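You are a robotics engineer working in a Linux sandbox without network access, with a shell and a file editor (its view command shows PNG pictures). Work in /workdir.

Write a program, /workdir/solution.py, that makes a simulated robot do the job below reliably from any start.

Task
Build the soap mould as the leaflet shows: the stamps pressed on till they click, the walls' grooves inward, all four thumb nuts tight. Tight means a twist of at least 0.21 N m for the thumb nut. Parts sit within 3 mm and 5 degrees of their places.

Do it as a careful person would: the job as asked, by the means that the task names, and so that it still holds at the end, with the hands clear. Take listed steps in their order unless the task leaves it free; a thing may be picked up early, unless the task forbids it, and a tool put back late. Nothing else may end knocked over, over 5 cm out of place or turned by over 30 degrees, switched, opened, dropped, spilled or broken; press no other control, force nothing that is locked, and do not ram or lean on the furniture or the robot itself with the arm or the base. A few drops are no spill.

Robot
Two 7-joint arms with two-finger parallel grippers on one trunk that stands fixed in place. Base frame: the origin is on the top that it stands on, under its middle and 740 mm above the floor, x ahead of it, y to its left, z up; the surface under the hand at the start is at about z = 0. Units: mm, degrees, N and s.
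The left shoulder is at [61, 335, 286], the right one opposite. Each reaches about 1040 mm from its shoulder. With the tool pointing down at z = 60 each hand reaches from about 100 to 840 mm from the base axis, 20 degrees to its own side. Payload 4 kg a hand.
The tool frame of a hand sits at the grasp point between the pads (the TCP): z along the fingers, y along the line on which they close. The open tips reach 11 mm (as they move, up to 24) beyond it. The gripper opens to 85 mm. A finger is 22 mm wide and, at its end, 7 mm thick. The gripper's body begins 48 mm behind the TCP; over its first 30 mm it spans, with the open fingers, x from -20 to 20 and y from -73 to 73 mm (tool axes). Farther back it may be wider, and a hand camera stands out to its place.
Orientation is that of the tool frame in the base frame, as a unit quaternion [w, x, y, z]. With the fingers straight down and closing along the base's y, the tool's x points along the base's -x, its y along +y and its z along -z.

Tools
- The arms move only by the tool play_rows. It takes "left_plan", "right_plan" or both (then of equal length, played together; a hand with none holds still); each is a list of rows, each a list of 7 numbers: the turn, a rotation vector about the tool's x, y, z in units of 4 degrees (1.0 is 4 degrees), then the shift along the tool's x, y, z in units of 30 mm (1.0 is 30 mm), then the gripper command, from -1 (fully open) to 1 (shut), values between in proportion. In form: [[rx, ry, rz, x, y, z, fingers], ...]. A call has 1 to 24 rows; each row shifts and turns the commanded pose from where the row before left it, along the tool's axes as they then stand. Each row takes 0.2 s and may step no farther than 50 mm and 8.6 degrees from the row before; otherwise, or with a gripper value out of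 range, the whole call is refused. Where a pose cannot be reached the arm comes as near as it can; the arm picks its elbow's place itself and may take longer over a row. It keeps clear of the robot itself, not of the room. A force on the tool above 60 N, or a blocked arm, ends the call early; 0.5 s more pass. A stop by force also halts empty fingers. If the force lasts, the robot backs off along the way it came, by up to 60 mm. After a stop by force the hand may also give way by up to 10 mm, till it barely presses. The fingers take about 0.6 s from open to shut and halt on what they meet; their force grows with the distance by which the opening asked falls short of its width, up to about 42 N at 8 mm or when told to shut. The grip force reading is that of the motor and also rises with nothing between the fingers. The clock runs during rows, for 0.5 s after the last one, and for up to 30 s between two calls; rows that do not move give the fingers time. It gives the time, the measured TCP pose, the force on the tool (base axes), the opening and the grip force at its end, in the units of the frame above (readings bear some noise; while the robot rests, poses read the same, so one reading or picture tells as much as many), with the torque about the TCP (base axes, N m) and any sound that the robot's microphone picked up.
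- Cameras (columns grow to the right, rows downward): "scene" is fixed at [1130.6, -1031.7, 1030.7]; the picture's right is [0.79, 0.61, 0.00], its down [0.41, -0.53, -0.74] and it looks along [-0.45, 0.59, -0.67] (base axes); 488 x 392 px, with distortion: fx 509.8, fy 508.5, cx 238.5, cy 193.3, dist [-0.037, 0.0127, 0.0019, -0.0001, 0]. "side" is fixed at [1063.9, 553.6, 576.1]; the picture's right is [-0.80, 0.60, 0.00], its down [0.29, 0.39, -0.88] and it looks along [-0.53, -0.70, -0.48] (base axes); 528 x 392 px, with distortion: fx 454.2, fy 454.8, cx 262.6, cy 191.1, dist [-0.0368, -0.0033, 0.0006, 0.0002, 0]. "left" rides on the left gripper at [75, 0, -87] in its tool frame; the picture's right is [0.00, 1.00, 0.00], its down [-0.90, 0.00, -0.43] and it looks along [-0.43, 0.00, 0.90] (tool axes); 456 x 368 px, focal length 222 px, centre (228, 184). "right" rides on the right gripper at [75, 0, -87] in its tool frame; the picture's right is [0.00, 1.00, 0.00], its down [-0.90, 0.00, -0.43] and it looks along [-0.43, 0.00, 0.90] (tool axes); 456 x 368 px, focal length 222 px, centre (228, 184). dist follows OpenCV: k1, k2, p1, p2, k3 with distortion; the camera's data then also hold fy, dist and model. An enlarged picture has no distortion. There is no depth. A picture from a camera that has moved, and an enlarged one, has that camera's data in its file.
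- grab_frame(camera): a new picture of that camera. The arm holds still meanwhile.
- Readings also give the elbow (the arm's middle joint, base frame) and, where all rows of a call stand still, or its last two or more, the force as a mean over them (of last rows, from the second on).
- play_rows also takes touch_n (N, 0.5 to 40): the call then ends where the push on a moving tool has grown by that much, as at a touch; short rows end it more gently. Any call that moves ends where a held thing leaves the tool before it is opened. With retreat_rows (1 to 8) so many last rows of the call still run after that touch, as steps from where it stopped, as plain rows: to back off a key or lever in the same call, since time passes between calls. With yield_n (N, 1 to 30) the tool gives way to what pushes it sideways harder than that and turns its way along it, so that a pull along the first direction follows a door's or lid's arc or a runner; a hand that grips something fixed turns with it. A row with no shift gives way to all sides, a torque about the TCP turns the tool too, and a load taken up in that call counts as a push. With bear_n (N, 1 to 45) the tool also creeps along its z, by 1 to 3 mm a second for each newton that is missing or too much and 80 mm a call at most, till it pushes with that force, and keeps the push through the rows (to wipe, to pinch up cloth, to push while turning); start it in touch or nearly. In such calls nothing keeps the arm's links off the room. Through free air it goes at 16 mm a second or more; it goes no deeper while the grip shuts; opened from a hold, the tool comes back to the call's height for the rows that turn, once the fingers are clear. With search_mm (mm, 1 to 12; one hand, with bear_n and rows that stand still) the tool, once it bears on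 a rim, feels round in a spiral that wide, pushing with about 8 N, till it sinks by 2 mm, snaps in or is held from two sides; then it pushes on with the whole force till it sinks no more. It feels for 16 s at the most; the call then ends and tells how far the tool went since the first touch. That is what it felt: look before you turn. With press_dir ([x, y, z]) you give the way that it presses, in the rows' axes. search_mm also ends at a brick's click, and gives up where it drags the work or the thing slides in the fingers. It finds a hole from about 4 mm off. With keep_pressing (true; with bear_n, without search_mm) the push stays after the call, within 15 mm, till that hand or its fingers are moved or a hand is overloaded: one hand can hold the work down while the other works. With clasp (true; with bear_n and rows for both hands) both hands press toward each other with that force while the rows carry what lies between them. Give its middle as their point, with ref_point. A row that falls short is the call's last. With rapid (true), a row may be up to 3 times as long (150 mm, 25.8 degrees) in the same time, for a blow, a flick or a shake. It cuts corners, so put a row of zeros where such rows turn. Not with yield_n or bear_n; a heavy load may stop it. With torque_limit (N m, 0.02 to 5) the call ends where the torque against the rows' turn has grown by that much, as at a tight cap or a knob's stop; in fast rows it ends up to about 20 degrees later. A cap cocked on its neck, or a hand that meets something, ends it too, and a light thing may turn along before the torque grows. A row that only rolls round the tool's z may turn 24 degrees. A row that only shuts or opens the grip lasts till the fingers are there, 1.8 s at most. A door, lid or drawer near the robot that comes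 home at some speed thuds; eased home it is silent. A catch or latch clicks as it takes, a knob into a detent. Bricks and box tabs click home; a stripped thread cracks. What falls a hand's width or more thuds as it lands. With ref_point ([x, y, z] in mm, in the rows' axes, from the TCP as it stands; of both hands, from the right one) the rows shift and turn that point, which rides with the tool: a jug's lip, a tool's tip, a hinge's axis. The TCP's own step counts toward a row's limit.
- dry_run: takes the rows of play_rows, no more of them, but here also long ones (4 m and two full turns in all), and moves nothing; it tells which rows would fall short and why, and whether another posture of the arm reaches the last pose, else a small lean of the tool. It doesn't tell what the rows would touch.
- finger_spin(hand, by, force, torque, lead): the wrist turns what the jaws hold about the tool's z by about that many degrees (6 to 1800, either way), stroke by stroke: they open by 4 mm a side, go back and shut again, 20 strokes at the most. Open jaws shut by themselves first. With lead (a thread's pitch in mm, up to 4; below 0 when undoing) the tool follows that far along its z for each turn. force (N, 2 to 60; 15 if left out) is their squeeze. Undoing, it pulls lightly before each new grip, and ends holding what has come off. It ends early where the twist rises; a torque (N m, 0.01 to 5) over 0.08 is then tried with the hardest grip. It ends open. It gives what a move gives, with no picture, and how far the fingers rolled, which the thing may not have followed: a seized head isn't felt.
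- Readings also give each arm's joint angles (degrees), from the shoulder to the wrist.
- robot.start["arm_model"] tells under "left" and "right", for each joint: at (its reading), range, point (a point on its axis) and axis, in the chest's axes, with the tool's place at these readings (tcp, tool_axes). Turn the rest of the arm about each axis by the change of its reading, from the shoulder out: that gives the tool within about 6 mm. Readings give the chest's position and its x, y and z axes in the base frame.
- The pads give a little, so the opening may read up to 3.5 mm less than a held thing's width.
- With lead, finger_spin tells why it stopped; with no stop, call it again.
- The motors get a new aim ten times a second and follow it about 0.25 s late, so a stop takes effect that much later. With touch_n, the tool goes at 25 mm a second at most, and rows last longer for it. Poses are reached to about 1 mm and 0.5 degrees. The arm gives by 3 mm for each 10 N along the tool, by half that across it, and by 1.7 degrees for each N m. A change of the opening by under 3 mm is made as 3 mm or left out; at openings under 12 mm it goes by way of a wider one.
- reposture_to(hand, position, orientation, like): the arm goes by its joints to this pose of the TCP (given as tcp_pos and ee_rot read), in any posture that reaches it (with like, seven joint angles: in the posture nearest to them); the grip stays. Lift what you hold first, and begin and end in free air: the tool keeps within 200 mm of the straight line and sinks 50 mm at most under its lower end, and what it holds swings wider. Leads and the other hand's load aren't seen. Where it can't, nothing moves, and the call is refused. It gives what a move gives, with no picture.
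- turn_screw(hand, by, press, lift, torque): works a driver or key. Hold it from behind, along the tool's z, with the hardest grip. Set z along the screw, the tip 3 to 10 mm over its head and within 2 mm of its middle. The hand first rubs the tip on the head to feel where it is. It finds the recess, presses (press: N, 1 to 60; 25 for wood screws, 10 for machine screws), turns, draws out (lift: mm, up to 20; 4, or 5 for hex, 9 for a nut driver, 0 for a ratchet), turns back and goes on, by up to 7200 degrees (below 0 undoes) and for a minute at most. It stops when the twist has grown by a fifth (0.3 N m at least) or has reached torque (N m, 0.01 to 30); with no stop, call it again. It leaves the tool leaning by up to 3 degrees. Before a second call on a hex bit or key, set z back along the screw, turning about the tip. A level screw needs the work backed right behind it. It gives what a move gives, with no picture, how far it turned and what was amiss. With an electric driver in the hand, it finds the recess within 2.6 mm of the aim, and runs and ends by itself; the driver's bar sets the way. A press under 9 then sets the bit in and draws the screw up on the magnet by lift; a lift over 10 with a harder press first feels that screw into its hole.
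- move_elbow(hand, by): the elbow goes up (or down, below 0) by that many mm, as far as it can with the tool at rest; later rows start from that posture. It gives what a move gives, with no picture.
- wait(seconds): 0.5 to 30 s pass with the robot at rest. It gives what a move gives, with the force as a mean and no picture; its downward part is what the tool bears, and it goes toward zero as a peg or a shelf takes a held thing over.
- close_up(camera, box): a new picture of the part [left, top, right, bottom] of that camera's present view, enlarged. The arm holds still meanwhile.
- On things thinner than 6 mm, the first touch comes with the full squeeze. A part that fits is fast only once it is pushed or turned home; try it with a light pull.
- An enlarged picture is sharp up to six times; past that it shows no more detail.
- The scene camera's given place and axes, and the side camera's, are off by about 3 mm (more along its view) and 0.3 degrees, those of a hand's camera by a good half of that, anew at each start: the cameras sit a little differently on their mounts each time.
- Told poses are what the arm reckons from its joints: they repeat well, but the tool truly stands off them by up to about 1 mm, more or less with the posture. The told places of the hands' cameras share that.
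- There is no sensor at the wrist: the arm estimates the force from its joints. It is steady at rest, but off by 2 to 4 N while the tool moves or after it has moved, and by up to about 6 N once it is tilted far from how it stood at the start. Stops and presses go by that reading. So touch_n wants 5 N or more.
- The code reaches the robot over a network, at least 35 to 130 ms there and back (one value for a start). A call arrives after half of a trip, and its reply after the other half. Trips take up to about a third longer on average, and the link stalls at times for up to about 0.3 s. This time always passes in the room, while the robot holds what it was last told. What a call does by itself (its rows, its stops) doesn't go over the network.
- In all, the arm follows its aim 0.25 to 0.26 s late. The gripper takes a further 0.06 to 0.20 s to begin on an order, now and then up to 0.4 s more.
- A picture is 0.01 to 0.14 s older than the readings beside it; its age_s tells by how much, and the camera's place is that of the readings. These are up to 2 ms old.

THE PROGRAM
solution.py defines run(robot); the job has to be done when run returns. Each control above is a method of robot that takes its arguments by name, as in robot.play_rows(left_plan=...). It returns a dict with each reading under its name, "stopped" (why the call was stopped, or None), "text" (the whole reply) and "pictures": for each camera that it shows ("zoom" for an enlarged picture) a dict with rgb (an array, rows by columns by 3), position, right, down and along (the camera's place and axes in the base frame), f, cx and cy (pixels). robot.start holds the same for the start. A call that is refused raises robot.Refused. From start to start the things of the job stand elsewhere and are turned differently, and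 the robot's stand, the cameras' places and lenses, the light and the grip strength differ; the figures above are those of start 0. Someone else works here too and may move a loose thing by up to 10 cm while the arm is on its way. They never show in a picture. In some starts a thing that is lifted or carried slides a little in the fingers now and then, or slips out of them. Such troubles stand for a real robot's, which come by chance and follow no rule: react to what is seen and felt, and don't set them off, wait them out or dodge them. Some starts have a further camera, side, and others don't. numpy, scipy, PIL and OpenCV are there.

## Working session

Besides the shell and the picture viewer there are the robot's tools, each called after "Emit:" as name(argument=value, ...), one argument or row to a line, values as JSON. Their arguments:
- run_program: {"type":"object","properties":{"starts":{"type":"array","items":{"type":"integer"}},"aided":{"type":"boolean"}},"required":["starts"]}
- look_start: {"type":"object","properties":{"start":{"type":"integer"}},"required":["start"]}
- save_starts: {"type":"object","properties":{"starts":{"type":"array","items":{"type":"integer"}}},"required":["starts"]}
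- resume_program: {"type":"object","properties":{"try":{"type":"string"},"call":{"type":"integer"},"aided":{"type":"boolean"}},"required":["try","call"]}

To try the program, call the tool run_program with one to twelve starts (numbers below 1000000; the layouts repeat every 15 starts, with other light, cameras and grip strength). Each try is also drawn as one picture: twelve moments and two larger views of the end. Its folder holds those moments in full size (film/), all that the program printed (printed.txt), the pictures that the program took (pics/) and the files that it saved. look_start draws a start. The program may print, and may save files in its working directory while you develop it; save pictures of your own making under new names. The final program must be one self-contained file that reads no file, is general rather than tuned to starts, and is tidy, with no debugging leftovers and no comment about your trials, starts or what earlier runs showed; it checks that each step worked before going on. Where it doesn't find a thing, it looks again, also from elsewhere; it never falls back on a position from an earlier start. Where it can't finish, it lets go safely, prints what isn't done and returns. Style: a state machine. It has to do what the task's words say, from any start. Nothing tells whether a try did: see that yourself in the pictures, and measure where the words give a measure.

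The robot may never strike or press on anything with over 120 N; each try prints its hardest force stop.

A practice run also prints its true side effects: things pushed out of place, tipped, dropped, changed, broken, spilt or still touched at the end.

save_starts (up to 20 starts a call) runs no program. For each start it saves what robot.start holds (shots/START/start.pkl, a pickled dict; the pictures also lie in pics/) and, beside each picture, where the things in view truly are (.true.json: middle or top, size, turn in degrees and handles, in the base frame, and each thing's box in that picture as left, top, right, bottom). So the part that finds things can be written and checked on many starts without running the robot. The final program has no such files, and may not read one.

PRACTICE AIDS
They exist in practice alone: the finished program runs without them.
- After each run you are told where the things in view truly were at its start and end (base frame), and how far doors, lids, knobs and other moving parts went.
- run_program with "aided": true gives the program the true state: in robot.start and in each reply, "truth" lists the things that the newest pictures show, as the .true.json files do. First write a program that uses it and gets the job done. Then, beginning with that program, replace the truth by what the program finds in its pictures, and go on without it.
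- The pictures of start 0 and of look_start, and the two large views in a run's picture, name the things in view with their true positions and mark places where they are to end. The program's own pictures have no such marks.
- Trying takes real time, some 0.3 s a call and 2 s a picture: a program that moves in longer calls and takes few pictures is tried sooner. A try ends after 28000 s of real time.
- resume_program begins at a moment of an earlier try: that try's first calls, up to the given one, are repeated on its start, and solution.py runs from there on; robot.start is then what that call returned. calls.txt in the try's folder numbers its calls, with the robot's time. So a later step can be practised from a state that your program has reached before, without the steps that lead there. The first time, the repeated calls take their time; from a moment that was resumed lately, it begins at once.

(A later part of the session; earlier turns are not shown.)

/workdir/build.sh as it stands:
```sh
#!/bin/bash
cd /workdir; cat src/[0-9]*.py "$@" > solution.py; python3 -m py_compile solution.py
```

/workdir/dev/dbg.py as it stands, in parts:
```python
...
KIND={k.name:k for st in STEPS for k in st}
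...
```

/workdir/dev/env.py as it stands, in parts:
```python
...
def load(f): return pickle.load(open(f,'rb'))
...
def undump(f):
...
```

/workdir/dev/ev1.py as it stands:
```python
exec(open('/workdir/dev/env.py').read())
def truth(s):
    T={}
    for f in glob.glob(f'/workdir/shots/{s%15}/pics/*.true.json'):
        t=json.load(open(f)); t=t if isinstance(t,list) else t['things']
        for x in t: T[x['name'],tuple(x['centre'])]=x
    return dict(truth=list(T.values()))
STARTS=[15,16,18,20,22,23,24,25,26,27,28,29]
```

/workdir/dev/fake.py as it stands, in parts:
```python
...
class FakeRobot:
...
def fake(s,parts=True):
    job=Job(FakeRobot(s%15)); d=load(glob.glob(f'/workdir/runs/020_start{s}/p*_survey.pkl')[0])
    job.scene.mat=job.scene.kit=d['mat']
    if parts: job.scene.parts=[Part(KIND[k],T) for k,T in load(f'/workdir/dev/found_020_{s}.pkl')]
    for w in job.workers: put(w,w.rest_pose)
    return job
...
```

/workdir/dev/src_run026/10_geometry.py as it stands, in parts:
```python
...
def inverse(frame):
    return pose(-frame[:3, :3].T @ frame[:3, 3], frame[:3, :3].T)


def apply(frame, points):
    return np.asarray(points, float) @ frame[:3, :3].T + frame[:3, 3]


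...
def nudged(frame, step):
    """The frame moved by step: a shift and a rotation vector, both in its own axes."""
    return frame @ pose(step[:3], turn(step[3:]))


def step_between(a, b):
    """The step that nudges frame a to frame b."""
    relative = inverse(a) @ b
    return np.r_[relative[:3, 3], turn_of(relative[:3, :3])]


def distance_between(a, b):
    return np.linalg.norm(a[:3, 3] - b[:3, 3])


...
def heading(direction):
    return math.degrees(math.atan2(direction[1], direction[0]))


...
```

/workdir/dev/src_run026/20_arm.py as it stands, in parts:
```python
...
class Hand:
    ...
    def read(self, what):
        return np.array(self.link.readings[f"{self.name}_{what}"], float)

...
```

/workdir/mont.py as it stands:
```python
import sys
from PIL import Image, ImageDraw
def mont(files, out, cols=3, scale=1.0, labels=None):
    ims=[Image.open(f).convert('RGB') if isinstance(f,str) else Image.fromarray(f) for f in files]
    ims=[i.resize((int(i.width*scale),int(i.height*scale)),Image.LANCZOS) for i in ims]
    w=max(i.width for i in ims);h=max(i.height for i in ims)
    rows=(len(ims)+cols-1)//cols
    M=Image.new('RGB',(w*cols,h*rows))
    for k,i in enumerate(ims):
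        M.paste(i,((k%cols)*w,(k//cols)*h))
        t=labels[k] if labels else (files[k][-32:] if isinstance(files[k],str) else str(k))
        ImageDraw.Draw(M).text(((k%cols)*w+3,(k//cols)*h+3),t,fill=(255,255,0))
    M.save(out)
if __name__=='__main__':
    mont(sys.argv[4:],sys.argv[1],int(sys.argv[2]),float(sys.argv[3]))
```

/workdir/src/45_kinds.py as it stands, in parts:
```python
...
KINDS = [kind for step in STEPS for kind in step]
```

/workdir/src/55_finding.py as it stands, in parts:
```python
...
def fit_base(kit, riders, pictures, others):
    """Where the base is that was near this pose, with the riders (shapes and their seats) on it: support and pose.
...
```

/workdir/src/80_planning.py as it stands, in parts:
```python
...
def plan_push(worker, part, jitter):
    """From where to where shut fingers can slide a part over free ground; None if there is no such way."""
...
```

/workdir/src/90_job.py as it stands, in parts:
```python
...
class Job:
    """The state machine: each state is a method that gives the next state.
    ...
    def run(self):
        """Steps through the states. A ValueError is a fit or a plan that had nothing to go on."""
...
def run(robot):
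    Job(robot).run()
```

View /workdir/v/a.png

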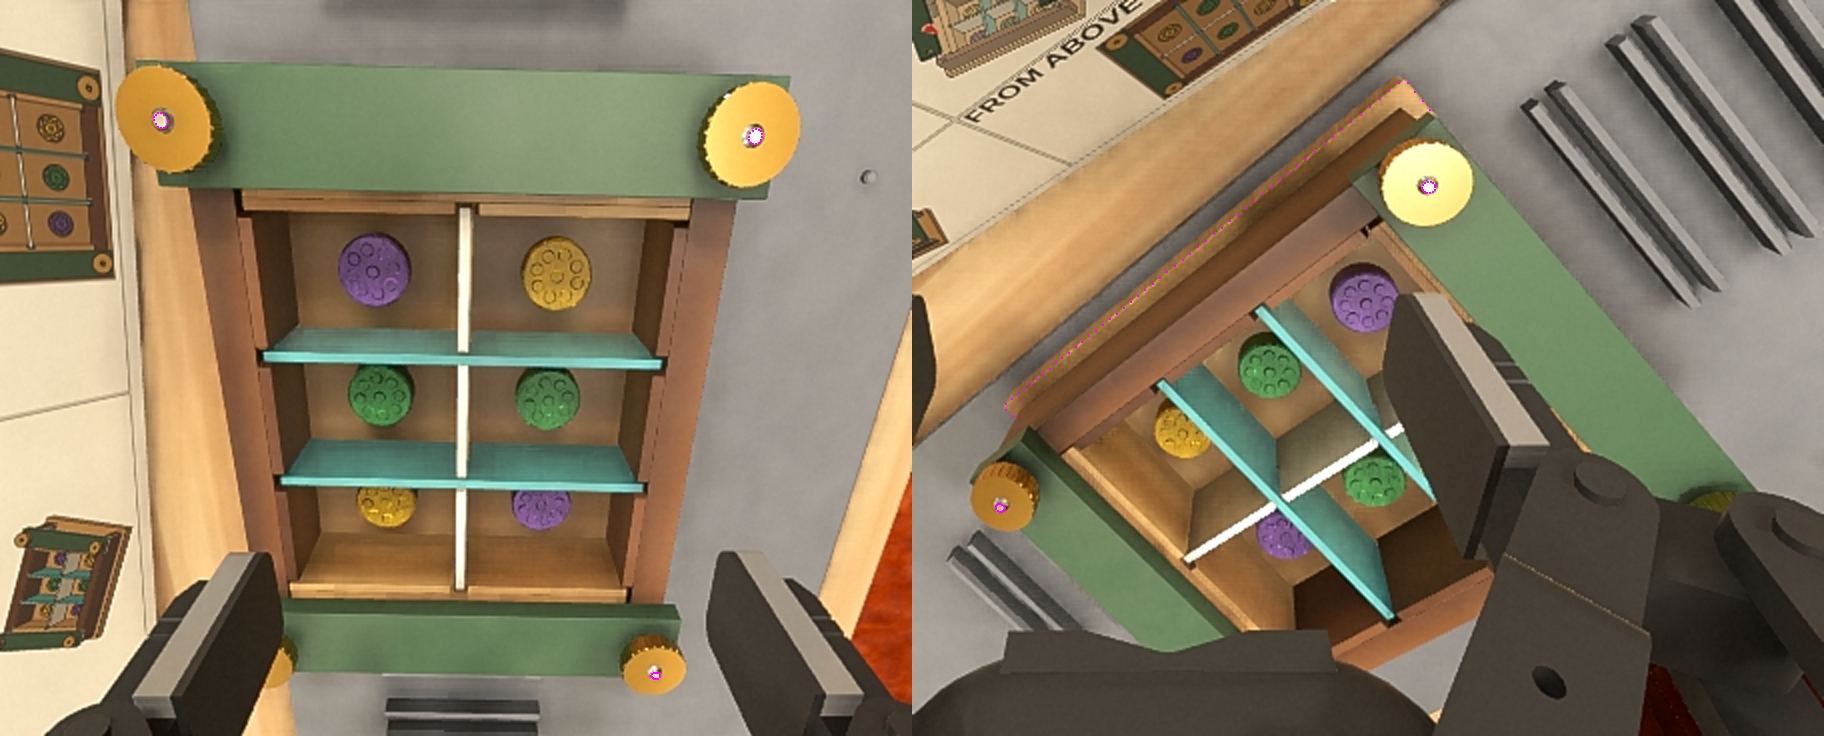

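```bash
cd /workdir && cat > /tmp/b4.py <<'EOF'
exec(open('/workdir/dev/env.py').read())
rng=np.random.default_rng(1)
fs=sorted(glob.glob('/workdir/runs/02[67]_start*/p*_look_at_mould.pkl')+glob.glob('/workdir/runs/02[67]_start*/p*_kit.pkl'))
fs=glob.glob('/workdir/runs/027_start86/p0[45]*_look_at_mould.pkl')+list(rng.choice(fs,45,replace=False))
for f in fs:
    d=undump(f); oth=[tuple(x) for x in d['others']]; K0=d['place']; P=d['pictures']
    R=[(k.shape,st,i) for k in KINDS for st in k.seats for i,(s,p) in enumerate(oth) if s is k.shape and distance_between(p,K0@st)<9]
    rest=[o for j,o in enumerate(oth) if j not in [r[2] for r in R]]; riders=[r[:2] for r in R]
    s,K=fit_base(K0,riders,P,rest); out=f'{f[14:38]} n{len(R)} {s:.2f} {step_between(K0,K)[[0,1,5]].round(1)} |'
    for r in (3,5,9,30):
        a=rng.uniform(0,6.28); s2,K2=fit_base(nudged(K,np.array([r*np.cos(a),r*np.sin(a),0,0,0,rng.uniform(-.3,.3)*r])),riders,P,rest)
        out+=f' {s2:.2f}/{distance_between(K,K2):.1f}'
    print(out)
EOF
timeout 570 python3 -u /tmp/b4.py
```

```text
027_start86/p048_look_at n2 0.85 [ 0.3  5.3 -0.5] | 0.85/0.1 0.85/0.1 0.85/0.1 0.33/9.0
027_start86/p053_look_at n2 0.83 [ 0.3  5.3 -0.6] | 0.83/0.1 0.83/0.1 0.83/0.1 0.17/47.0
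027_start86/p058_look_at n2 0.85 [ 0.3  5.2 -0.6] | 0.85/0.1 0.85/0.1 0.85/0.1 0.28/11.7
026_start94/p187_kit.pkl n14 0.74 [ 0.2  0.3 -0.1] | 0.74/0.1 0.74/0.1 0.74/0.1 0.38/21.3
026_start92/p165_look_at n10 0.69 [ 0.2 -0.1  0. ] | 0.70/0.4 0.70/0.4 0.70/0.4 0.25/46.9
026_start93/p256_kit.pkl n18 0.73 [0. 0. 0.] | 0.73/0.0 0.73/0.0 0.73/0.0 0.28/37.0
026_start92/p283_kit.pkl n17 0.70 [ 0.3 -0.2  0.1] | 0.70/0.1 0.70/0.1 0.70/0.1 0.24/13.9
026_start94/p139_kit.pkl n10 0.74 [ 0.1  0.3 -0. ] | 0.74/0.1 0.74/0.1 0.74/0.1 0.16/17.2
026_start91/p237_kit.pkl n16 0.78 [ 0.1 -0.   0. ] | 0.78/0.0 0.78/0.0 0.78/0.0 0.22/9.4
026_start96/p188_look_at n15 0.75 [1.  0.1 0. ] | 0.76/0.3 0.75/0.3 0.75/0.3 0.25/9.3
026_start94/p263_look_at n18 0.69 [ 3.2 -1.3  0. ] | 0.69/0.2 0.69/0.2 0.69/0.2 0.24/6.5
027_start101/p192_kit.pk n15 0.74 [ 0.  -0.1 -0. ] | 0.74/0.1 0.74/0.1 0.74/0.1 0.25/19.8
027_start103/p201_look_a n11 0.73 [-0.  0.  0.] | 0.73/0.0 0.73/0.0 0.73/0.0 0.27/13.8
026_start94/p199_kit.pkl n15 0.75 [ 0.1 -0.   0. ] | 0.75/0.1 0.75/0.1 0.75/0.1 0.31/14.1
026_start77/p250_kit.pkl n19 0.74 [ 0.4 -0.2  0.1] | 0.74/0.1 0.74/0.1 0.74/0.1 0.30/43.7
027_start86/p271_look_at n17 0.76 [ 0.1  0.5 -0.1] | 0.76/0.0 0.76/0.0 0.76/0.0 0.23/10.1
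027_start86/p058_look_at n2 0.85 [ 0.3  5.2 -0.6] | 0.85/0.1 0.65/0.3 0.85/0.1 0.23/35.9
026_start87/p256_kit.pkl n18 0.73 [ 0.  -0.1 -0.1] | 0.74/0.4 0.73/0.2 0.74/0.2 0.22/45.3
026_start90/p251_kit.pkl n18 0.78 [0.1 0.  0. ] | 0.78/0.1 0.78/0.1 0.78/0.1 0.38/10.7
026_start90/p290_kit.pkl n19 0.78 [-0.  0.  0.] | 0.78/0.0 0.78/0.0 0.78/0.0 0.24/10.7
026_start94/p208_look_at n15 0.70 [0.2 0.2 0. ] | 0.70/0.2 0.70/0.2 0.70/0.2 0.37/21.7
026_start96/p243_kit.pkl n19 0.70 [ 0.1  0.2 -0.1] | 0.70/0.2 0.70/0.1 0.70/0.1 0.25/7.7
026_start92/p187_kit.pkl n12 0.73 [ 0.3 -0.1  0. ] | 0.73/0.2 0.73/0.2 0.73/0.2 0.20/8.7
026_start90/p217_kit.pkl n16 0.77 [-0.3 -0.7 -0.2] | 0.77/0.1 0.77/0.1 0.77/0.1 0.27/39.2
026_start95/p264_kit.pkl n19 0.74 [ 0.1 -0.1  0. ] | 0.74/0.0 0.74/0.0 0.74/0.0 0.29/11.5
026_start93/p211_kit.pkl n15 0.74 [-0.1  0.2  0. ] | 0.74/0.1 0.74/0.1 0.74/0.1 0.38/20.6
027_start99/p222_kit.pkl n14 0.75 [ 0.3  0.  -0.1] | 0.75/0.1 0.75/0.1 0.75/0.1 0.37/20.4
027_start102/p108_kit.pk n9 0.79 [ 0.1 -0.  -0. ] | 0.79/0.1 0.79/0.1 0.79/0.1 0.27/20.9
027_start98/p246_look_at n17 0.68 [-0.3  0.1  0.1] | 0.68/0.1 0.68/0.2 0.68/0.1 0.22/23.0
027_start99/p174_look_at n10 0.74 [-0. -0.  0.] | 0.74/0.3 0.74/0.2 0.74/0.3 0.17/14.8
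026_start88/p288_kit.pkl n19 0.76 [ 0.1 -0.1  0. ] | 0.76/0.1 0.76/0.0 0.76/0.0 0.21/18.7
027_start101/p201_look_a n15 0.71 [ 0.  -0.2 -0. ] | 0.71/0.1 0.71/0.1 0.71/0.1 0.29/12.3
026_start88/p303_kit.pkl n19 0.78 [0.2 0.1 0.1] | 0.78/0.1 0.78/0.1 0.78/0.1 0.34/19.8
026_start88/p228_kit.pkl n16 0.76 [ 0. -0. -0.] | 0.76/0.0 0.76/0.0 0.76/0.0 0.35/20.7
026_start96/p263_kit.pkl n19 0.70 [ 0.6 -1.5 -0.4] | 0.70/0.0 0.70/0.1 0.70/0.0 0.31/20.8
026_start90/p275_kit.pkl n19 0.77 [-0.  -1.2 -0.1] | 0.77/0.2 0.77/0.2 0.77/0.2 0.38/13.7
027_start106/p194_kit.pk n14 0.80 [ 0.   0.1 -0. ] | 0.80/0.1 0.80/0.1 0.80/0.1 0.29/38.6
026_start89/p165_kit.pkl n14 0.76 [ 0.3  0.1 -0.2] | 0.75/0.0 0.76/0.0 0.76/0.0 0.38/21.3
026_start88/p237_look_at n16 0.76 [ 0.3 -0.  -0. ] | 0.76/0.0 0.76/0.0 0.76/0.0 0.38/20.4
026_start96/p258_kit.pkl n19 0.72 [ 1.5 -0.8 -0.4] | 0.72/0.1 0.72/0.1 0.72/0.1 0.21/9.3
026_start91/p170_look_at n10 0.77 [ 0.4 -0.1  0. ] | 0.77/0.0 0.77/0.0 0.77/0.0 0.32/12.5
026_start88/p213_kit.pkl n15 0.76 [ 0.1 -0.1 -0. ] | 0.76/0.0 0.76/0.0 0.76/0.0 0.31/12.5
026_start95/p140_look_at n10 0.73 [ 0. -0. -0.] | 0.73/0.0 0.73/0.0 0.73/0.0 0.22/9.7
026_start90/p190_kit.pkl n14 0.76 [-0.4  0.   0.1] | 0.76/0.0 0.76/0.0 0.76/0.0 0.23/14.3
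026_start92/p317_kit.pkl n19 0.69 [ 0.1 -0.1 -0.1] | 0.69/0.0 0.69/0.0 0.69/0.0 0.24/39.4
026_start87/p230_look_at n16 0.75 [ 0.2  0.4 -0.1] | 0.75/0.2 0.75/0.1 0.75/0.1 0.35/14.1
026_start87/p295_kit.pkl n19 0.75 [ 0.2 -0.  -0. ] | 0.75/0.1 0.75/0.1 0.75/0.1 0.34/17.4
027_start104/p196_kit.pk n14 0.73 [-0.2 -0.   0.2] | 0.73/0.0 0.73/0.0 0.73/0.1 0.31/7.7
```

```bash
cd /workdir
echo '{"max_setbacks":8,"dump":1,"no_tighten":1,"resume":["027_start103",648],"stop_at":["inspect","clamp bar"]}' > dev/cfg.json; ./build.sh && python3 dev/unused.py; awk 'length>120' src/*.py; ./build.sh dev/dbg.py; grep -n "^\[6[0-9][0-9] " -A3 runs/027_start103/log.txt | cut -c1-200 | head -70
```

```text
unused local likeliest_places score
unused local likeliest_places score
no doc: ['pose', 'slab_grasps', 'call', '__init__', '__init__', '__init__', '__init__', '__init__', 'refined', 'eligible', 'go_to_vantage', 'onward_cost', 'surcharge', 'surcharge', 'surcharge', '__init__']
long: [('round_spots', 35), ('plan_pick', 36), ('solve', 29), ('hand_over', 30)]
262:[604 t1080 r2992 c217] pick cross divider right
263-    pick None
264-  SETBACK the cross divider leaves no room for the fingers
265:[604 t1080 r2992 c217] recover cross divider right
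266:[611 t1095 r3018 c217] survey cross divider right
267-    find_kit_again d[171, 172] support 0.56/0 [ 0. -0.  0.] tilt 0 yaw 0.1
268-    search_seats d[173, 174] support 0.19/0 [ 1.8 31.6 55.8] tilt 2 yaw 0.1
269-    search_seats d[175, 176] support 0.16/0 [  4.6 -27.5  49.8] tilt 1 yaw -0.0
--
272:[642 t1139 r3156 c263] inspect cross divider left
273-    inspect d[178, 179] cross divider 0.88 [  5.2 141.9  27.2] tilt 57 yaw 0.1
274:[648 t1180 r3226 c264] pick cross divider left
275-    pick None
276-  SETBACK the cross divider leaves no room for the fingers
277:[648 t1180 r3226 c264] recover cross divider left
278:[654 t1191 r3243 c264] survey cross divider left
279-    find_kit_again d[180, 181] support 0.54/0 [-0.2 -0.1  0. ] tilt 0 yaw -0.0
280-    search_seats d[182, 183] support 0.18/0 [ 1.9 31.8 55.9] tilt 2 yaw 0.2
281-    search_seats d[184, 185] support 0.15/0 [  4.2 -25.4  51. ] tilt 2 yaw -0.0
--
284:[685 t1234 r3377 c312] inspect cross divider right
285-    inspect d[187, 188] cross divider 0.85 [  5.2 140.9  26.9] tilt 57 yaw 0.3
286:[690 t1274 r3438 c312] pick cross divider right
287-    pick None
288-  SETBACK the cross divider leaves no room for the fingers
289:[690 t1274 r3438 c312] recover cross divider right
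290:[697 t1288 r3461 c312] survey cross divider right
291-    find_kit_again d[189, 190] support 0.55/0 [-0.  -0.1 -0.1] tilt 0 yaw -0.0
292-    search_seats d[191, 192] support 0.13/0 [-0.8 28.8 51.4] tilt 0 yaw 0.4
293-    search_seats d[193, 194] support 0.17/0 [ -1.  -28.   58.1] tilt 1 yaw 0.4
```

```bash
cd /workdir && cat src/70_worker.py && sed -n 1,143p src/80_planning.py && sed -n 185,200p src/80_planning.py; ls /tmp/*.py dev/*.py
```

```text
# ---------------------------------------------------------------- moving among the things

FOREARM_RADIUS = 50.0
FINGER_ROW = 228.0
LOOSE_THINGS_TOP = MAT_TOP + 45
VIEW_TURNS = np.array([pose(rotation=tool_rotation(yaw, turn(Z * way) @ X * lean))
                       for yaw in range(0, 360, 15)
                       for lean, way in [(0, 0), *itertools.product((12, 24, 36), range(0, 360, 45))]])
VIEW_RAYS = unit(list(itertools.product((0.05, -0.17, -0.45), (0, -0.45, 0.45), (1,))))
SETTLING_STEPS = np.outer((1.5, -1.2, 0.8, -0.5, 0.2, 0), (1, 1, 0.3, 0.2, 0.2, 0.4))


@dataclasses.dataclass
class Hold:
    """A part in a hand, with counts of how often its way was planned and its seat tried."""

    part: Part
    grasp: Grasp
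    plans: int = 0
    tries: int = 0


class Worker(Hand):
    """A hand that knows the scene and the other hand, and keeps clear of both."""

    def __init__(self, link, name):
        super().__init__(link, name)
        self.scene = self.other = self.hold = None
        self.rest_pose = pose((330, self.arm.side * 620, 350), tool_rotation(self.arm.side * 130))

    def obstacles(self):
        """What this hand has to keep clear of, the other hand and its load included."""
        held = [worker.hold.part for worker in (self, self.other) if worker.hold]
        things = [*self.scene.obstacles(*held), (gripper_shape(round(self.other.opening)), self.other.tool)]
        if self.other.hold:
            things.append((self.other.hold.part.kind.shape, self.other.held_place))
        return things

    @property
    def held_place(self):
        return self.tool @ inverse(self.hold.grasp.tool)

    def arm_gap(self, tools, obstacles):
        """How near the forearm comes to the obstacles in any of the poses."""
        _, elbows, wrists, _ = self.arm.solve(np.asarray(tools), SWIVELS[0])
        return gap(np.linspace(wrists, elbows, 6), obstacles, 2 * FOREARM_RADIUS) - FOREARM_RADIUS

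    def room(self, tools, wary=False):
        """How near the arm, the hand and what it holds come to anything in any of the poses.

        If wary, it allows for loose things having been moved and for the held one hanging lower.
        """
        obstacles, points = self.obstacles(), apply_each(tools, gripper_shape(round(self.opening)).skin(12.0))
        if self.hold:
            shape = self.hold.part.kind.shape
            held = apply_each(tools @ inverse(self.hold.grasp.tool), shape.skin(10.0))
            points = np.concatenate([points, held, held - wary * Z * (5 + 0.3 * shape.high[0])], 1)
        height = points[..., 2].min() - wary * LOOSE_THINGS_TOP
        return min(gap(points, obstacles), self.arm_gap(tools, obstacles), height)

    def check_grip(self):
        if self.hold and self.opening < max(self.hold.grasp.width - 5, 1.5):
            name, self.hold = self.hold.part.kind.name, None
            raise Setback(f"the {name} left the fingers")

    def move(self, poses, **options):
        """Plays the poses and tells whether that went through without a stop."""
        reply = self.play(poses, **options)
        self.check_grip()
        return not reply["stopped"]

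    def route(self, goal, least=14):
        """The lowest clear way to the goal that is easy for the arm: up, across or round the shoulder, and down."""
        start, routes = self.tool, []
        tight = min(self.room([start]), self.room([goal]), 4.0) - 1
        easy = min(self.arm.slack([start, goal]), 8) - 3
        for height in [0, *np.arange(min(start[2, 3], goal[2, 3]) + 30, 520, 30)]:
            up, over = (shifted(end, Z * max(height - end[2, 3], 0)) for end in (start, goal))
            change = self.yaw_change(up, over)
            for across in (glide, self.arm.sweep):
                if (self.room([up, *across(up, over, change, 22)], wary=True) > least
                        and self.room(glide(start, up, 0, 22) + glide(over, goal, 0, 22)) > tight):
                    routes.append([*glide(start, up, 0), up, *across(up, over, change), over, *glide(over, goal, 0)])
                    if self.arm.slack(routes[-1]) > easy:
                        return routes[-1]
        if routes:
            return max(routes, key=self.arm.slack)
        if least > 4:
            return self.route(goal, least - 5)
        raise NoWay(f"the {self.name} hand has no clear way")

    def travel(self, goal):
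        """Goes to the goal by a clear way, and checks that it got there."""
        for attempt in range(3):
            if attempt == 2:
                self.reposture(goal)
            if not self.move(self.route(goal), rest=1):
                raise Setback(f"the {self.name} hand was stopped on its way")
            if max(self.miss(goal)) < 3:
                return
        raise Setback(f"the {self.name} hand fell short")

    def reposture(self, goal):
        """Brings the arm, high above the table, into the posture that suits the goal, or else into that of rest."""
        start, end = (shifted(end, Z * max(self.rest_pose[2, 3] - end[2, 3], 0)) for end in (self.tool, goal))
        self.move(glide(self.tool, start))
        for end in (end, self.rest_pose, start):
            joints, _, _, slack = self.arm.solve(end, SWIVELS[0])
            x, y, z, w = Rotation.from_matrix(end[:3, :3]).as_quat()
            if slack > 0:
                with contextlib.suppress(Setback):
                    self.link.call("reposture_to", hand=self.name, position=end[:3, 3].tolist(),
                                   orientation=[w, x, y, z], like=joints.tolist())
                    return

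    def feel_to(self, goal, force=8.0):
        """Goes slowly and straight to the goal, and tells whether it got there without a touch."""
        return self.move(glide(self.tool, goal, step=20), touch_n=force)

    def reach_in(self, goal):
        """Like feel_to, but a touch has to be felt twice at the same place to count."""
        while True:
            before = self.miss(goal)[0]
            if self.feel_to(goal) or self.miss(goal)[0] < 1.5:
                return True
            if before - self.miss(goal)[0] < 5:
                return False
            self.play(glide(self.tool, backed(self.tool, 3)))

    def settle(self, goal, span=15.0, tolerance=0.45):
        """Works the last error out of the sticking joints, for things that reach span mm from the TCP."""
        for _ in range(3):
            error = step_between(self.tool, goal)
            if np.linalg.norm(error[:3] * (1, 1, 0.4)) + span * np.radians(np.linalg.norm(error[3:])) < tolerance:
                break
            self.move([nudged(goal, step) for step in SETTLING_STEPS])

    def close_on(self, part, grasp):
        """Shuts the fingers, and checks by their opening that they hold the part."""
        self.open_to(0)
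        if not grasp.width - 3.5 < self.opening < grasp.width + 2:
            raise Setback(f"the fingers missed the {part.kind.name}")
        self.hold = Hold(part, grasp)

    def let_go(self, opening, way):
        """Opens, and draws the hand back along a way till it is in free air."""
        if self.hold:
            self.hold.part.place, self.hold = self.held_place, None
        self.open_to(opening)
        self.withdraw(way)

    def withdraw(self, way, least=30):
        """Goes slowly along a way till the hand and what it holds are in free air."""
        lengths = np.arange(least, 200, 15)
        length = next((length for length in lengths if self.room([shifted(self.tool, way * length)]) > 14), lengths[-1])
        goal = shifted(self.tool, way * length)
        if not (self.feel_to(goal, 15) or self.feel_to(goal, 25)):
            raise Setback(f"the {self.name} hand is caught")

    def park(self):
        if self.miss(self.rest_pose)[0] > 10:
            self.travel(self.rest_pose)

    def vantage(self, points, direction, distance, weight=1.0, rays=VIEW_RAYS):
        """A pose from which the camera sees the points from about that direction, and its cost."""
        middle = points.mean(0)
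        aims = self.lens.mount[:3, 3] + distance * rays
        tools = np.array([pose(middle) @ VIEW_TURNS @ pose(-aim) for aim in aims]).reshape(-1, 4, 4)
        eyes = unit(apply_each(tools, self.lens.mount[None, :3, 3])[:, 0] - middle)
        pixels = self.lens.pixels((points - tools[:, None, :3, 3]) @ tools[:, :3, :3])
        unseen = ((pixels < 8) | (pixels > (self.lens.size[0] - 8, FINGER_ROW))).any(-1).mean(1)
        rolls = self.arm.solve(tools, SWIVELS[0])[0][:, 6]
        costs = (weight * np.degrees(np.arccos(np.clip(eyes @ unit(direction), -1, 1))) + 40 * unseen
                 + 0.3 * lean_of(tools) + self.arm.strain(tools) + 0.04 * np.abs(rolls - self.read("joint angles")[6]))
        costs[tools[:, 0, 3] < self.arm.shoulder[0] + 20] = math.inf
        cost, best = cheapest(costs, lambda index: 0 if self.room([tools[index]], wary=True) > 18 else math.inf)
        return cost, None if best is None else tools[best]

    def go_to_vantage(self, *view):
        _, tool = self.vantage(*view)
        if tool is None:
            raise NoWay(f"the {self.name} hand finds no place to look from")
        self.travel(tool)

    def look_at(self, points, direction, distance):
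        self.go_to_vantage(points, direction, distance)
        return self.picture_of(points)

# ---------------------------------------------------------------- planning

APPROACH = 45.0
FINGER_ROOMS = ((16, 0), (11, 4), (7, 10), (3.5, 25))
RELEASE_ROOMS = ((14, 0), (8, 3))
HAND_OVER_COST = 70.0
PUSH_STANDOFF = 16.0
MEETING_TURNS = Rotation.random(1500, random_state=0).as_matrix()
MEETING_PLACES = list(itertools.product((0, 110), (-130, 0, 130), (200, 290)))


def widest_opening(tools, width, rooms, obstacles, least=LEAST_ROOM):
    """The best opening with which the fingers can pass through the poses, with its cost."""
    closed = crowding(gripper_gap(tools[:1], width, obstacles), least)
    best = (math.inf, None)
    for room, cost in rooms:
        if closed + cost < best[0]:
            cost += max(closed, crowding(gripper_gap(tools, width + room, obstacles), least))
            best = min(best, (cost, width + room), key=lambda option: option[0])
    return best


def plan_release(worker, part, grasp, places, costs=0.0):
    """Of the places, the best to lower a held part to: its cost, its index, the tool's pose and the opening.

    With the part already in the hand, the finger tips may come down on what lies beside it.
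    """
    twins, least = part.kind.twins, -2.0 if worker.hold else LEAST_ROOM
    tools = np.array([place @ twin @ grasp.tool for place in places for twin in twins])
    costs = np.repeat(costs + np.zeros(len(places)), len(twins)) + worker.arm.strain(tools) + 0.2 * lean_of(tools)
    costs += 0.5 * worker.arm.strain(pose(Z * 80) @ tools) + 0.01 * np.abs(worker.arm.solve(tools, SWIVELS[0])[0][:, 6])
    obstacles, openings = worker.scene.obstacles(part), {}

    def surcharge(index):
        way = [tools[index], backed(tools[index], 15), backed(tools[index], 35), shifted(tools[index], Z * 25)]
        cost, openings[index] = widest_opening(way, grasp.width, RELEASE_ROOMS, obstacles, least)
        return cost + crowding(worker.arm_gap(way, obstacles), 5)

    cost, best = cheapest(costs, surcharge)
    return (cost, None, None, None) if best is None else (cost, best // len(twins), tools[best], openings[best])


def plan_seating(worker, part, grasp):
    """The best free seat for a part in this grasp: its cost, the seat, the tool's pose there and the opening.

    A seat over which a loose part lies comes last.
    """
    scene, kind = worker.scene, part.kind
    if not grasp.can_seat:
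        return math.inf, None, None, None
    seats = scene.free_seats(kind)
    places = [scene.kit @ shifted(seat, Z * kind.halt) for seat in seats]
    loose = [(other.kind.shape, other.place) for other in scene.loose() if other is not part]
    rooms = [[shape_gap(kind.shape, shifted(place, Z * rise), loose) for rise in (0, kind.entry)] for place in places]
    cost, index, tool, opening = plan_release(worker, part, grasp, places, 100 * (np.min(rooms, 1) < 1))
    return cost, None if index is None else seats[index], tool, opening


def plan_setting_down(worker):
    """The tool's pose and opening for laying a held part back, or on a free place on the mat."""
    part, scene = worker.hold.part, worker.scene
    shape, obstacles = part.kind.shape, worker.scene.obstacles(part)
    places = [part.place] if part.seat is None else []
    for x, y, flip in itertools.product(range(-80, 200, 30), range(-360, 361, 30), (0, 90, 180, 270)):
        for yaw in (0,) if part.kind.is_round else (0, 90, 180, 270):
            place = spun(Z * yaw) @ spun(X * flip)
            extent = corners(shape, place)
            place = scene.mat @ shifted(place, (x, y, MAT_TOP - extent[:, 2].min()))
            steady = np.ptp(extent[:, :2], axis=0).min() > max(0.25 * np.ptp(extent[:, 2]), 16 * part.kind.is_round)
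            if steady and scene.beyond_mat(corners(shape, place)) < 0 and shape_gap(shape, place, obstacles[2:]) > 18:
                places.append(place)
    costs = np.array([20 * (place is not part.place) + 0.3 * angle_between(place[:3, 2], Z) for place in places])
    for lift in (0, 4, 10, 20):
        _, _, tool, opening = plan_release(worker, part, worker.hold.grasp, pose(Z * lift) @ places, costs)
        if tool is not None:
            return tool, opening
    raise Setback(f"there is no place to lay the {part.kind.name} down")


def passing_room(giver, receiver):
    """How near two grippers come to each other while one takes a part from the other."""
    relative = inverse(giver.tool) @ receiver.tool
    holding, opened = ([(gripper_shape(round(giver.width + room)), np.eye(4))] for room in (0, RELEASE_ROOMS[0][0]))
    room = gripper_gap([relative], receiver.width, holding)
    if room > 0:
        room = min(room, gripper_gap([backed(relative, back) for back in (0, 20, 45)], receiver.width + 12, holding),
                   gripper_gap([pose(Z * back) @ relative for back in (0, 20, 45)], receiver.width, opened))
    return room


def best_second_grasp(kind, giver, seating_cost):
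    """The best way to take a part from the giver's grasp: its cost, the grasp, and the twin that it counts from."""
    options = [(grasp, twin) for grasp in grasps_of(kind) for twin in kind.twins
               if grasp.can_seat and (not kind.is_round or angle_between(grasp.tool[:3, 2], -Z) < 20)]

    def surcharge(index):
        grasp, twin = options[index]
        cost = 2 * crowding(passing_room(giver, Grasp(twin @ grasp.tool, grasp.width)), 2)
        return cost if cost == math.inf else cost + seating_cost(grasp)

    cost, best = cheapest([grasp.cost for grasp, _ in options], surcharge)
    return (cost, None, None) if best is None else (cost, *options[best])


def plan_pick(part, workers, jitter):
    """The worker, the part's pose as the grasp counts it, the grasp and the opening; None if there is no way."""
    kind, openings = part.kind, {}
    twins = kind.twins if kind.is_round else HALF_TURNS[:1]
    options = list(itertools.product(workers, twins, grasps_of(kind)))
    tools = np.array([part.place @ twin @ grasp.tool for _, twin, grasp in options])
    costs = np.concatenate([worker.arm.strain(share) + worker.arm.strain(share @ pose(-Z * APPROACH))
                            for worker, share in zip(workers, np.split(tools, len(workers)))])
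    costs += np.where(lean_of(tools) < 55, 0.4 * lean_of(tools), math.inf) + jitter(len(options))
    costs += [grasp.cost + HAND_OVER_COST * (not grasp.can_seat) + 10 * (worker is not workers[0])
              for worker, _, grasp in options]
    obstacles = workers[0].scene.obstacles(part)

    @functools.cache
    def seating_cost(worker, grasp):
        return plan_seating(worker, part, grasp)[0]

    @functools.cache
    def onward_cost(worker, grasp):
        if seating_cost(worker, grasp) < math.inf:
            return seating_cost(worker, grasp)
        cost = best_second_grasp(kind, grasp, functools.partial(seating_cost, worker.other))[0]
        return min(cost, 200) + HAND_OVER_COST * grasp.can_seat

    def surcharge(index):
        worker, _, grasp = options[index]
        way = [backed(tools[index], back) for back in (0, 12, 28, APPROACH)]
        cost, openings[index] = widest_opening(way, grasp.width, FINGER_ROOMS, obstacles)
        if cost < math.inf:
            cost += crowding(worker.arm_gap(way, obstacles), 5)
        return cost if cost == math.inf else cost + onward_cost(worker, grasp)

    _, best = cheapest(costs, surcharge)
    if best is None:
        return None
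    worker, twin, grasp = options[best]
    return worker, part.place @ twin, grasp, openings[best]


    def surcharge(index):
        room, arms = shape_gap(part.kind.shape, places[index], obstacles), []
        for worker, held in ((giver, giver.hold.grasp), (receiver, grasp)):
            way = [backed(places[index] @ held.tool, back) for back in (0, 55, 110)]
            room = min(room, gripper_gap(way, held.width + 14, obstacles), worker.arm_gap(way, obstacles))
            arms.append(np.linspace(*worker.arm.solve(way[0], SWIVELS[0])[1:3], 5))
        return 0 if room > 20 and np.linalg.norm(arms[0][:, None] - arms[1], axis=-1).min() > 200 else math.inf

    _, best = cheapest(costs, surcharge)
    return None if best is None else places[best]
/tmp/a.py
/tmp/a1.py
/tmp/a2.py
/tmp/a3.py
/tmp/a4.py
/tmp/a5.py
/tmp/a6.py
/tmp/b.py
/tmp/b1.py
/tmp/b2.py
/tmp/b3.py
/tmp/b4.py
/tmp/c1.py
/tmp/c2.py
/tmp/c3.py
/tmp/c4.py
/tmp/m1.py
/tmp/m2.py
/tmp/t1.py
/tmp/t10.py
/tmp/t11.py
/tmp/t12.py
/tmp/t13.py
/tmp/t2.py
/tmp/t3.py
/tmp/t4.py
/tmp/t5.py
/tmp/t6.py
/tmp/t7.py
/tmp/t8.py
/tmp/t9.py
/tmp/w1.py
/tmp/w2.py
/tmp/w3.py
/tmp/w4.py
dev/a2.py
dev/a6.py
dev/a7.py
dev/a8.py
dev/a9.py
dev/cal1.py
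dev/cal2.py
dev/dbg.py
dev/e1.py
dev/e2.py
dev/e3.py
dev/e4.py
dev/e5.py
dev/e6.py
dev/e7.py
dev/e8.py
dev/ed.py
dev/env.py
dev/ev1.py
dev/fake.py
dev/fs.py
dev/geo.py
dev/lib0.py
dev/margins.py
dev/nuts.py
dev/offs.py
dev/pm.py
dev/rerun.py
dev/sb.py
dev/sl.py
dev/slides.py
dev/solution_run025.py
dev/unused.py
dev/vw.py
dev/x1.py
dev/x2.py
dev/x3.py
dev/x4.py
```

```bash
cd /workdir && cat dev/fake.py; grep -l plan_push /tmp/*.py | xargs -r tail -n 30
```

```text
exec(open('/workdir/dev/ev1.py').read())
class FakeRobot:
    class Refused(Exception): pass
    def __init__(s,layout): s.start=load(f'/workdir/shots/{layout}/start.pkl')
def put(w,T):
    x,y,z,q=Rotation.from_matrix(T[:3,:3]).as_quat(); j,e,_,_=w.arm.solve(T,20)
    w.link.readings.update({f'{w.name}_tcp_pos':T[:3,3],f'{w.name}_ee_rot':[q,x,y,z],f'{w.name}_joint angles':j,f'{w.name}_elbow':e})
def fake(s,parts=True):
    job=Job(FakeRobot(s%15)); d=load(glob.glob(f'/workdir/runs/020_start{s}/p*_survey.pkl')[0])
    job.scene.mat=job.scene.kit=d['mat']
    if parts: job.scene.parts=[Part(KIND[k],T) for k,T in load(f'/workdir/dev/found_020_{s}.pkl')]
    for w in job.workers: put(w,w.rest_pose)
    return job
def mock(job):
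    W={w.name:w for w in job.workers}
    def call(control,**k):
        if control=='play_rows':
            for n,w in W.items():
                T=w.tool
                for r in k.get(n+'_plan',[]): T=nudged(T,np.r_[np.array(r[3:6])*30,np.array(r[:3])*4])
                if n+'_plan' in k: put(w,T)
            return dict(stopped=None,text='')
        if control=='close_up':
            w=W[k['camera']]; C=w.tool@w.lens.mount; b=k['box']; z=min(456/(b[2]-b[0]),368/(b[3]-b[1]))
            return dict(pictures=dict(zoom=dict(position=C[:3,3],right=C[:3,0],down=C[:3,1],along=C[:3,2],f=222*z,cx=(228-b[0])*z,cy=(184-b[1])*z,rgb=np.random.randint(0,255,(int((b[3]-b[1])*z),int((b[2]-b[0])*z),3)).astype(np.uint8))))
        print('call',control); return dict(stopped=None,text='')
    job.link.call=call
```

```bash
cd /workdir && cat > dev/st.py <<'EOF'
exec(open('/workdir/dev/fake.py').read())
import io
class Un(pickle.Unpickler):
    def persistent_load(s,p): return KIND[p[1]] if p[0]=='k' else KIND[p[1]].seats[p[2]] if p[0]=='s' else globals()[p[1]]
def restored(run,call):
    S=load(f'/workdir/runs/{run}/states.pkl'); key=[k for k in S if k[0]==call][-1]
    d=Un(io.BytesIO(S[key])).load(); job=Job(FakeRobot(int(run.split('start')[1])%15)); sc=job.scene
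    job.link.readings.update(d['readings'])
    sc.parts,sc.mat,sc.kit,job.part=d['parts'],d['mat'],d['kit'],d['part']; job.setbacks,job.surveys,job.reviews=d['counts']
    for w,h in zip(job.workers,d['hands']):
        w.lens,w.hold,w.command=h
        if w.name==d['worker']: job.worker=w
    return job
EOF
cat > /tmp/p1.py <<'EOF'
exec(open('/workdir/dev/st.py').read())
for c in (648,690):
    job=restored('027_start103',c); K=inverse(job.scene.kit)
    for i in range(3):
        t=time.time(); w=plan_push(job.worker,job.part,job.jitter)
        print(job.worker.name,job.setbacks,w and [apply(K,T[:3,3]) for T in w],w and heading((K@w[0])[:3,0]),time.time()-t)
EOF
timeout 300 python3 -u /tmp/p1.py
```

```text
left 3 [array([100.71, 142.11,  46.09]), array([  2.71, 141.88,  46.03])] -89.86085687525957 0.07568812370300293
left 3 [array([100.71, 142.12,  51.09]), array([  2.71, 141.88,  51.03])] -89.86085687525957 0.14049530029296875
left 3 [array([100.71, 142.11,  46.09]), array([  2.71, 141.88,  46.03])] -89.86085687525957 0.11699891090393066
right 4 None None 0.5986959934234619
right 4 None None 0.6050155162811279
right 4 None None 0.6131553649902344
```

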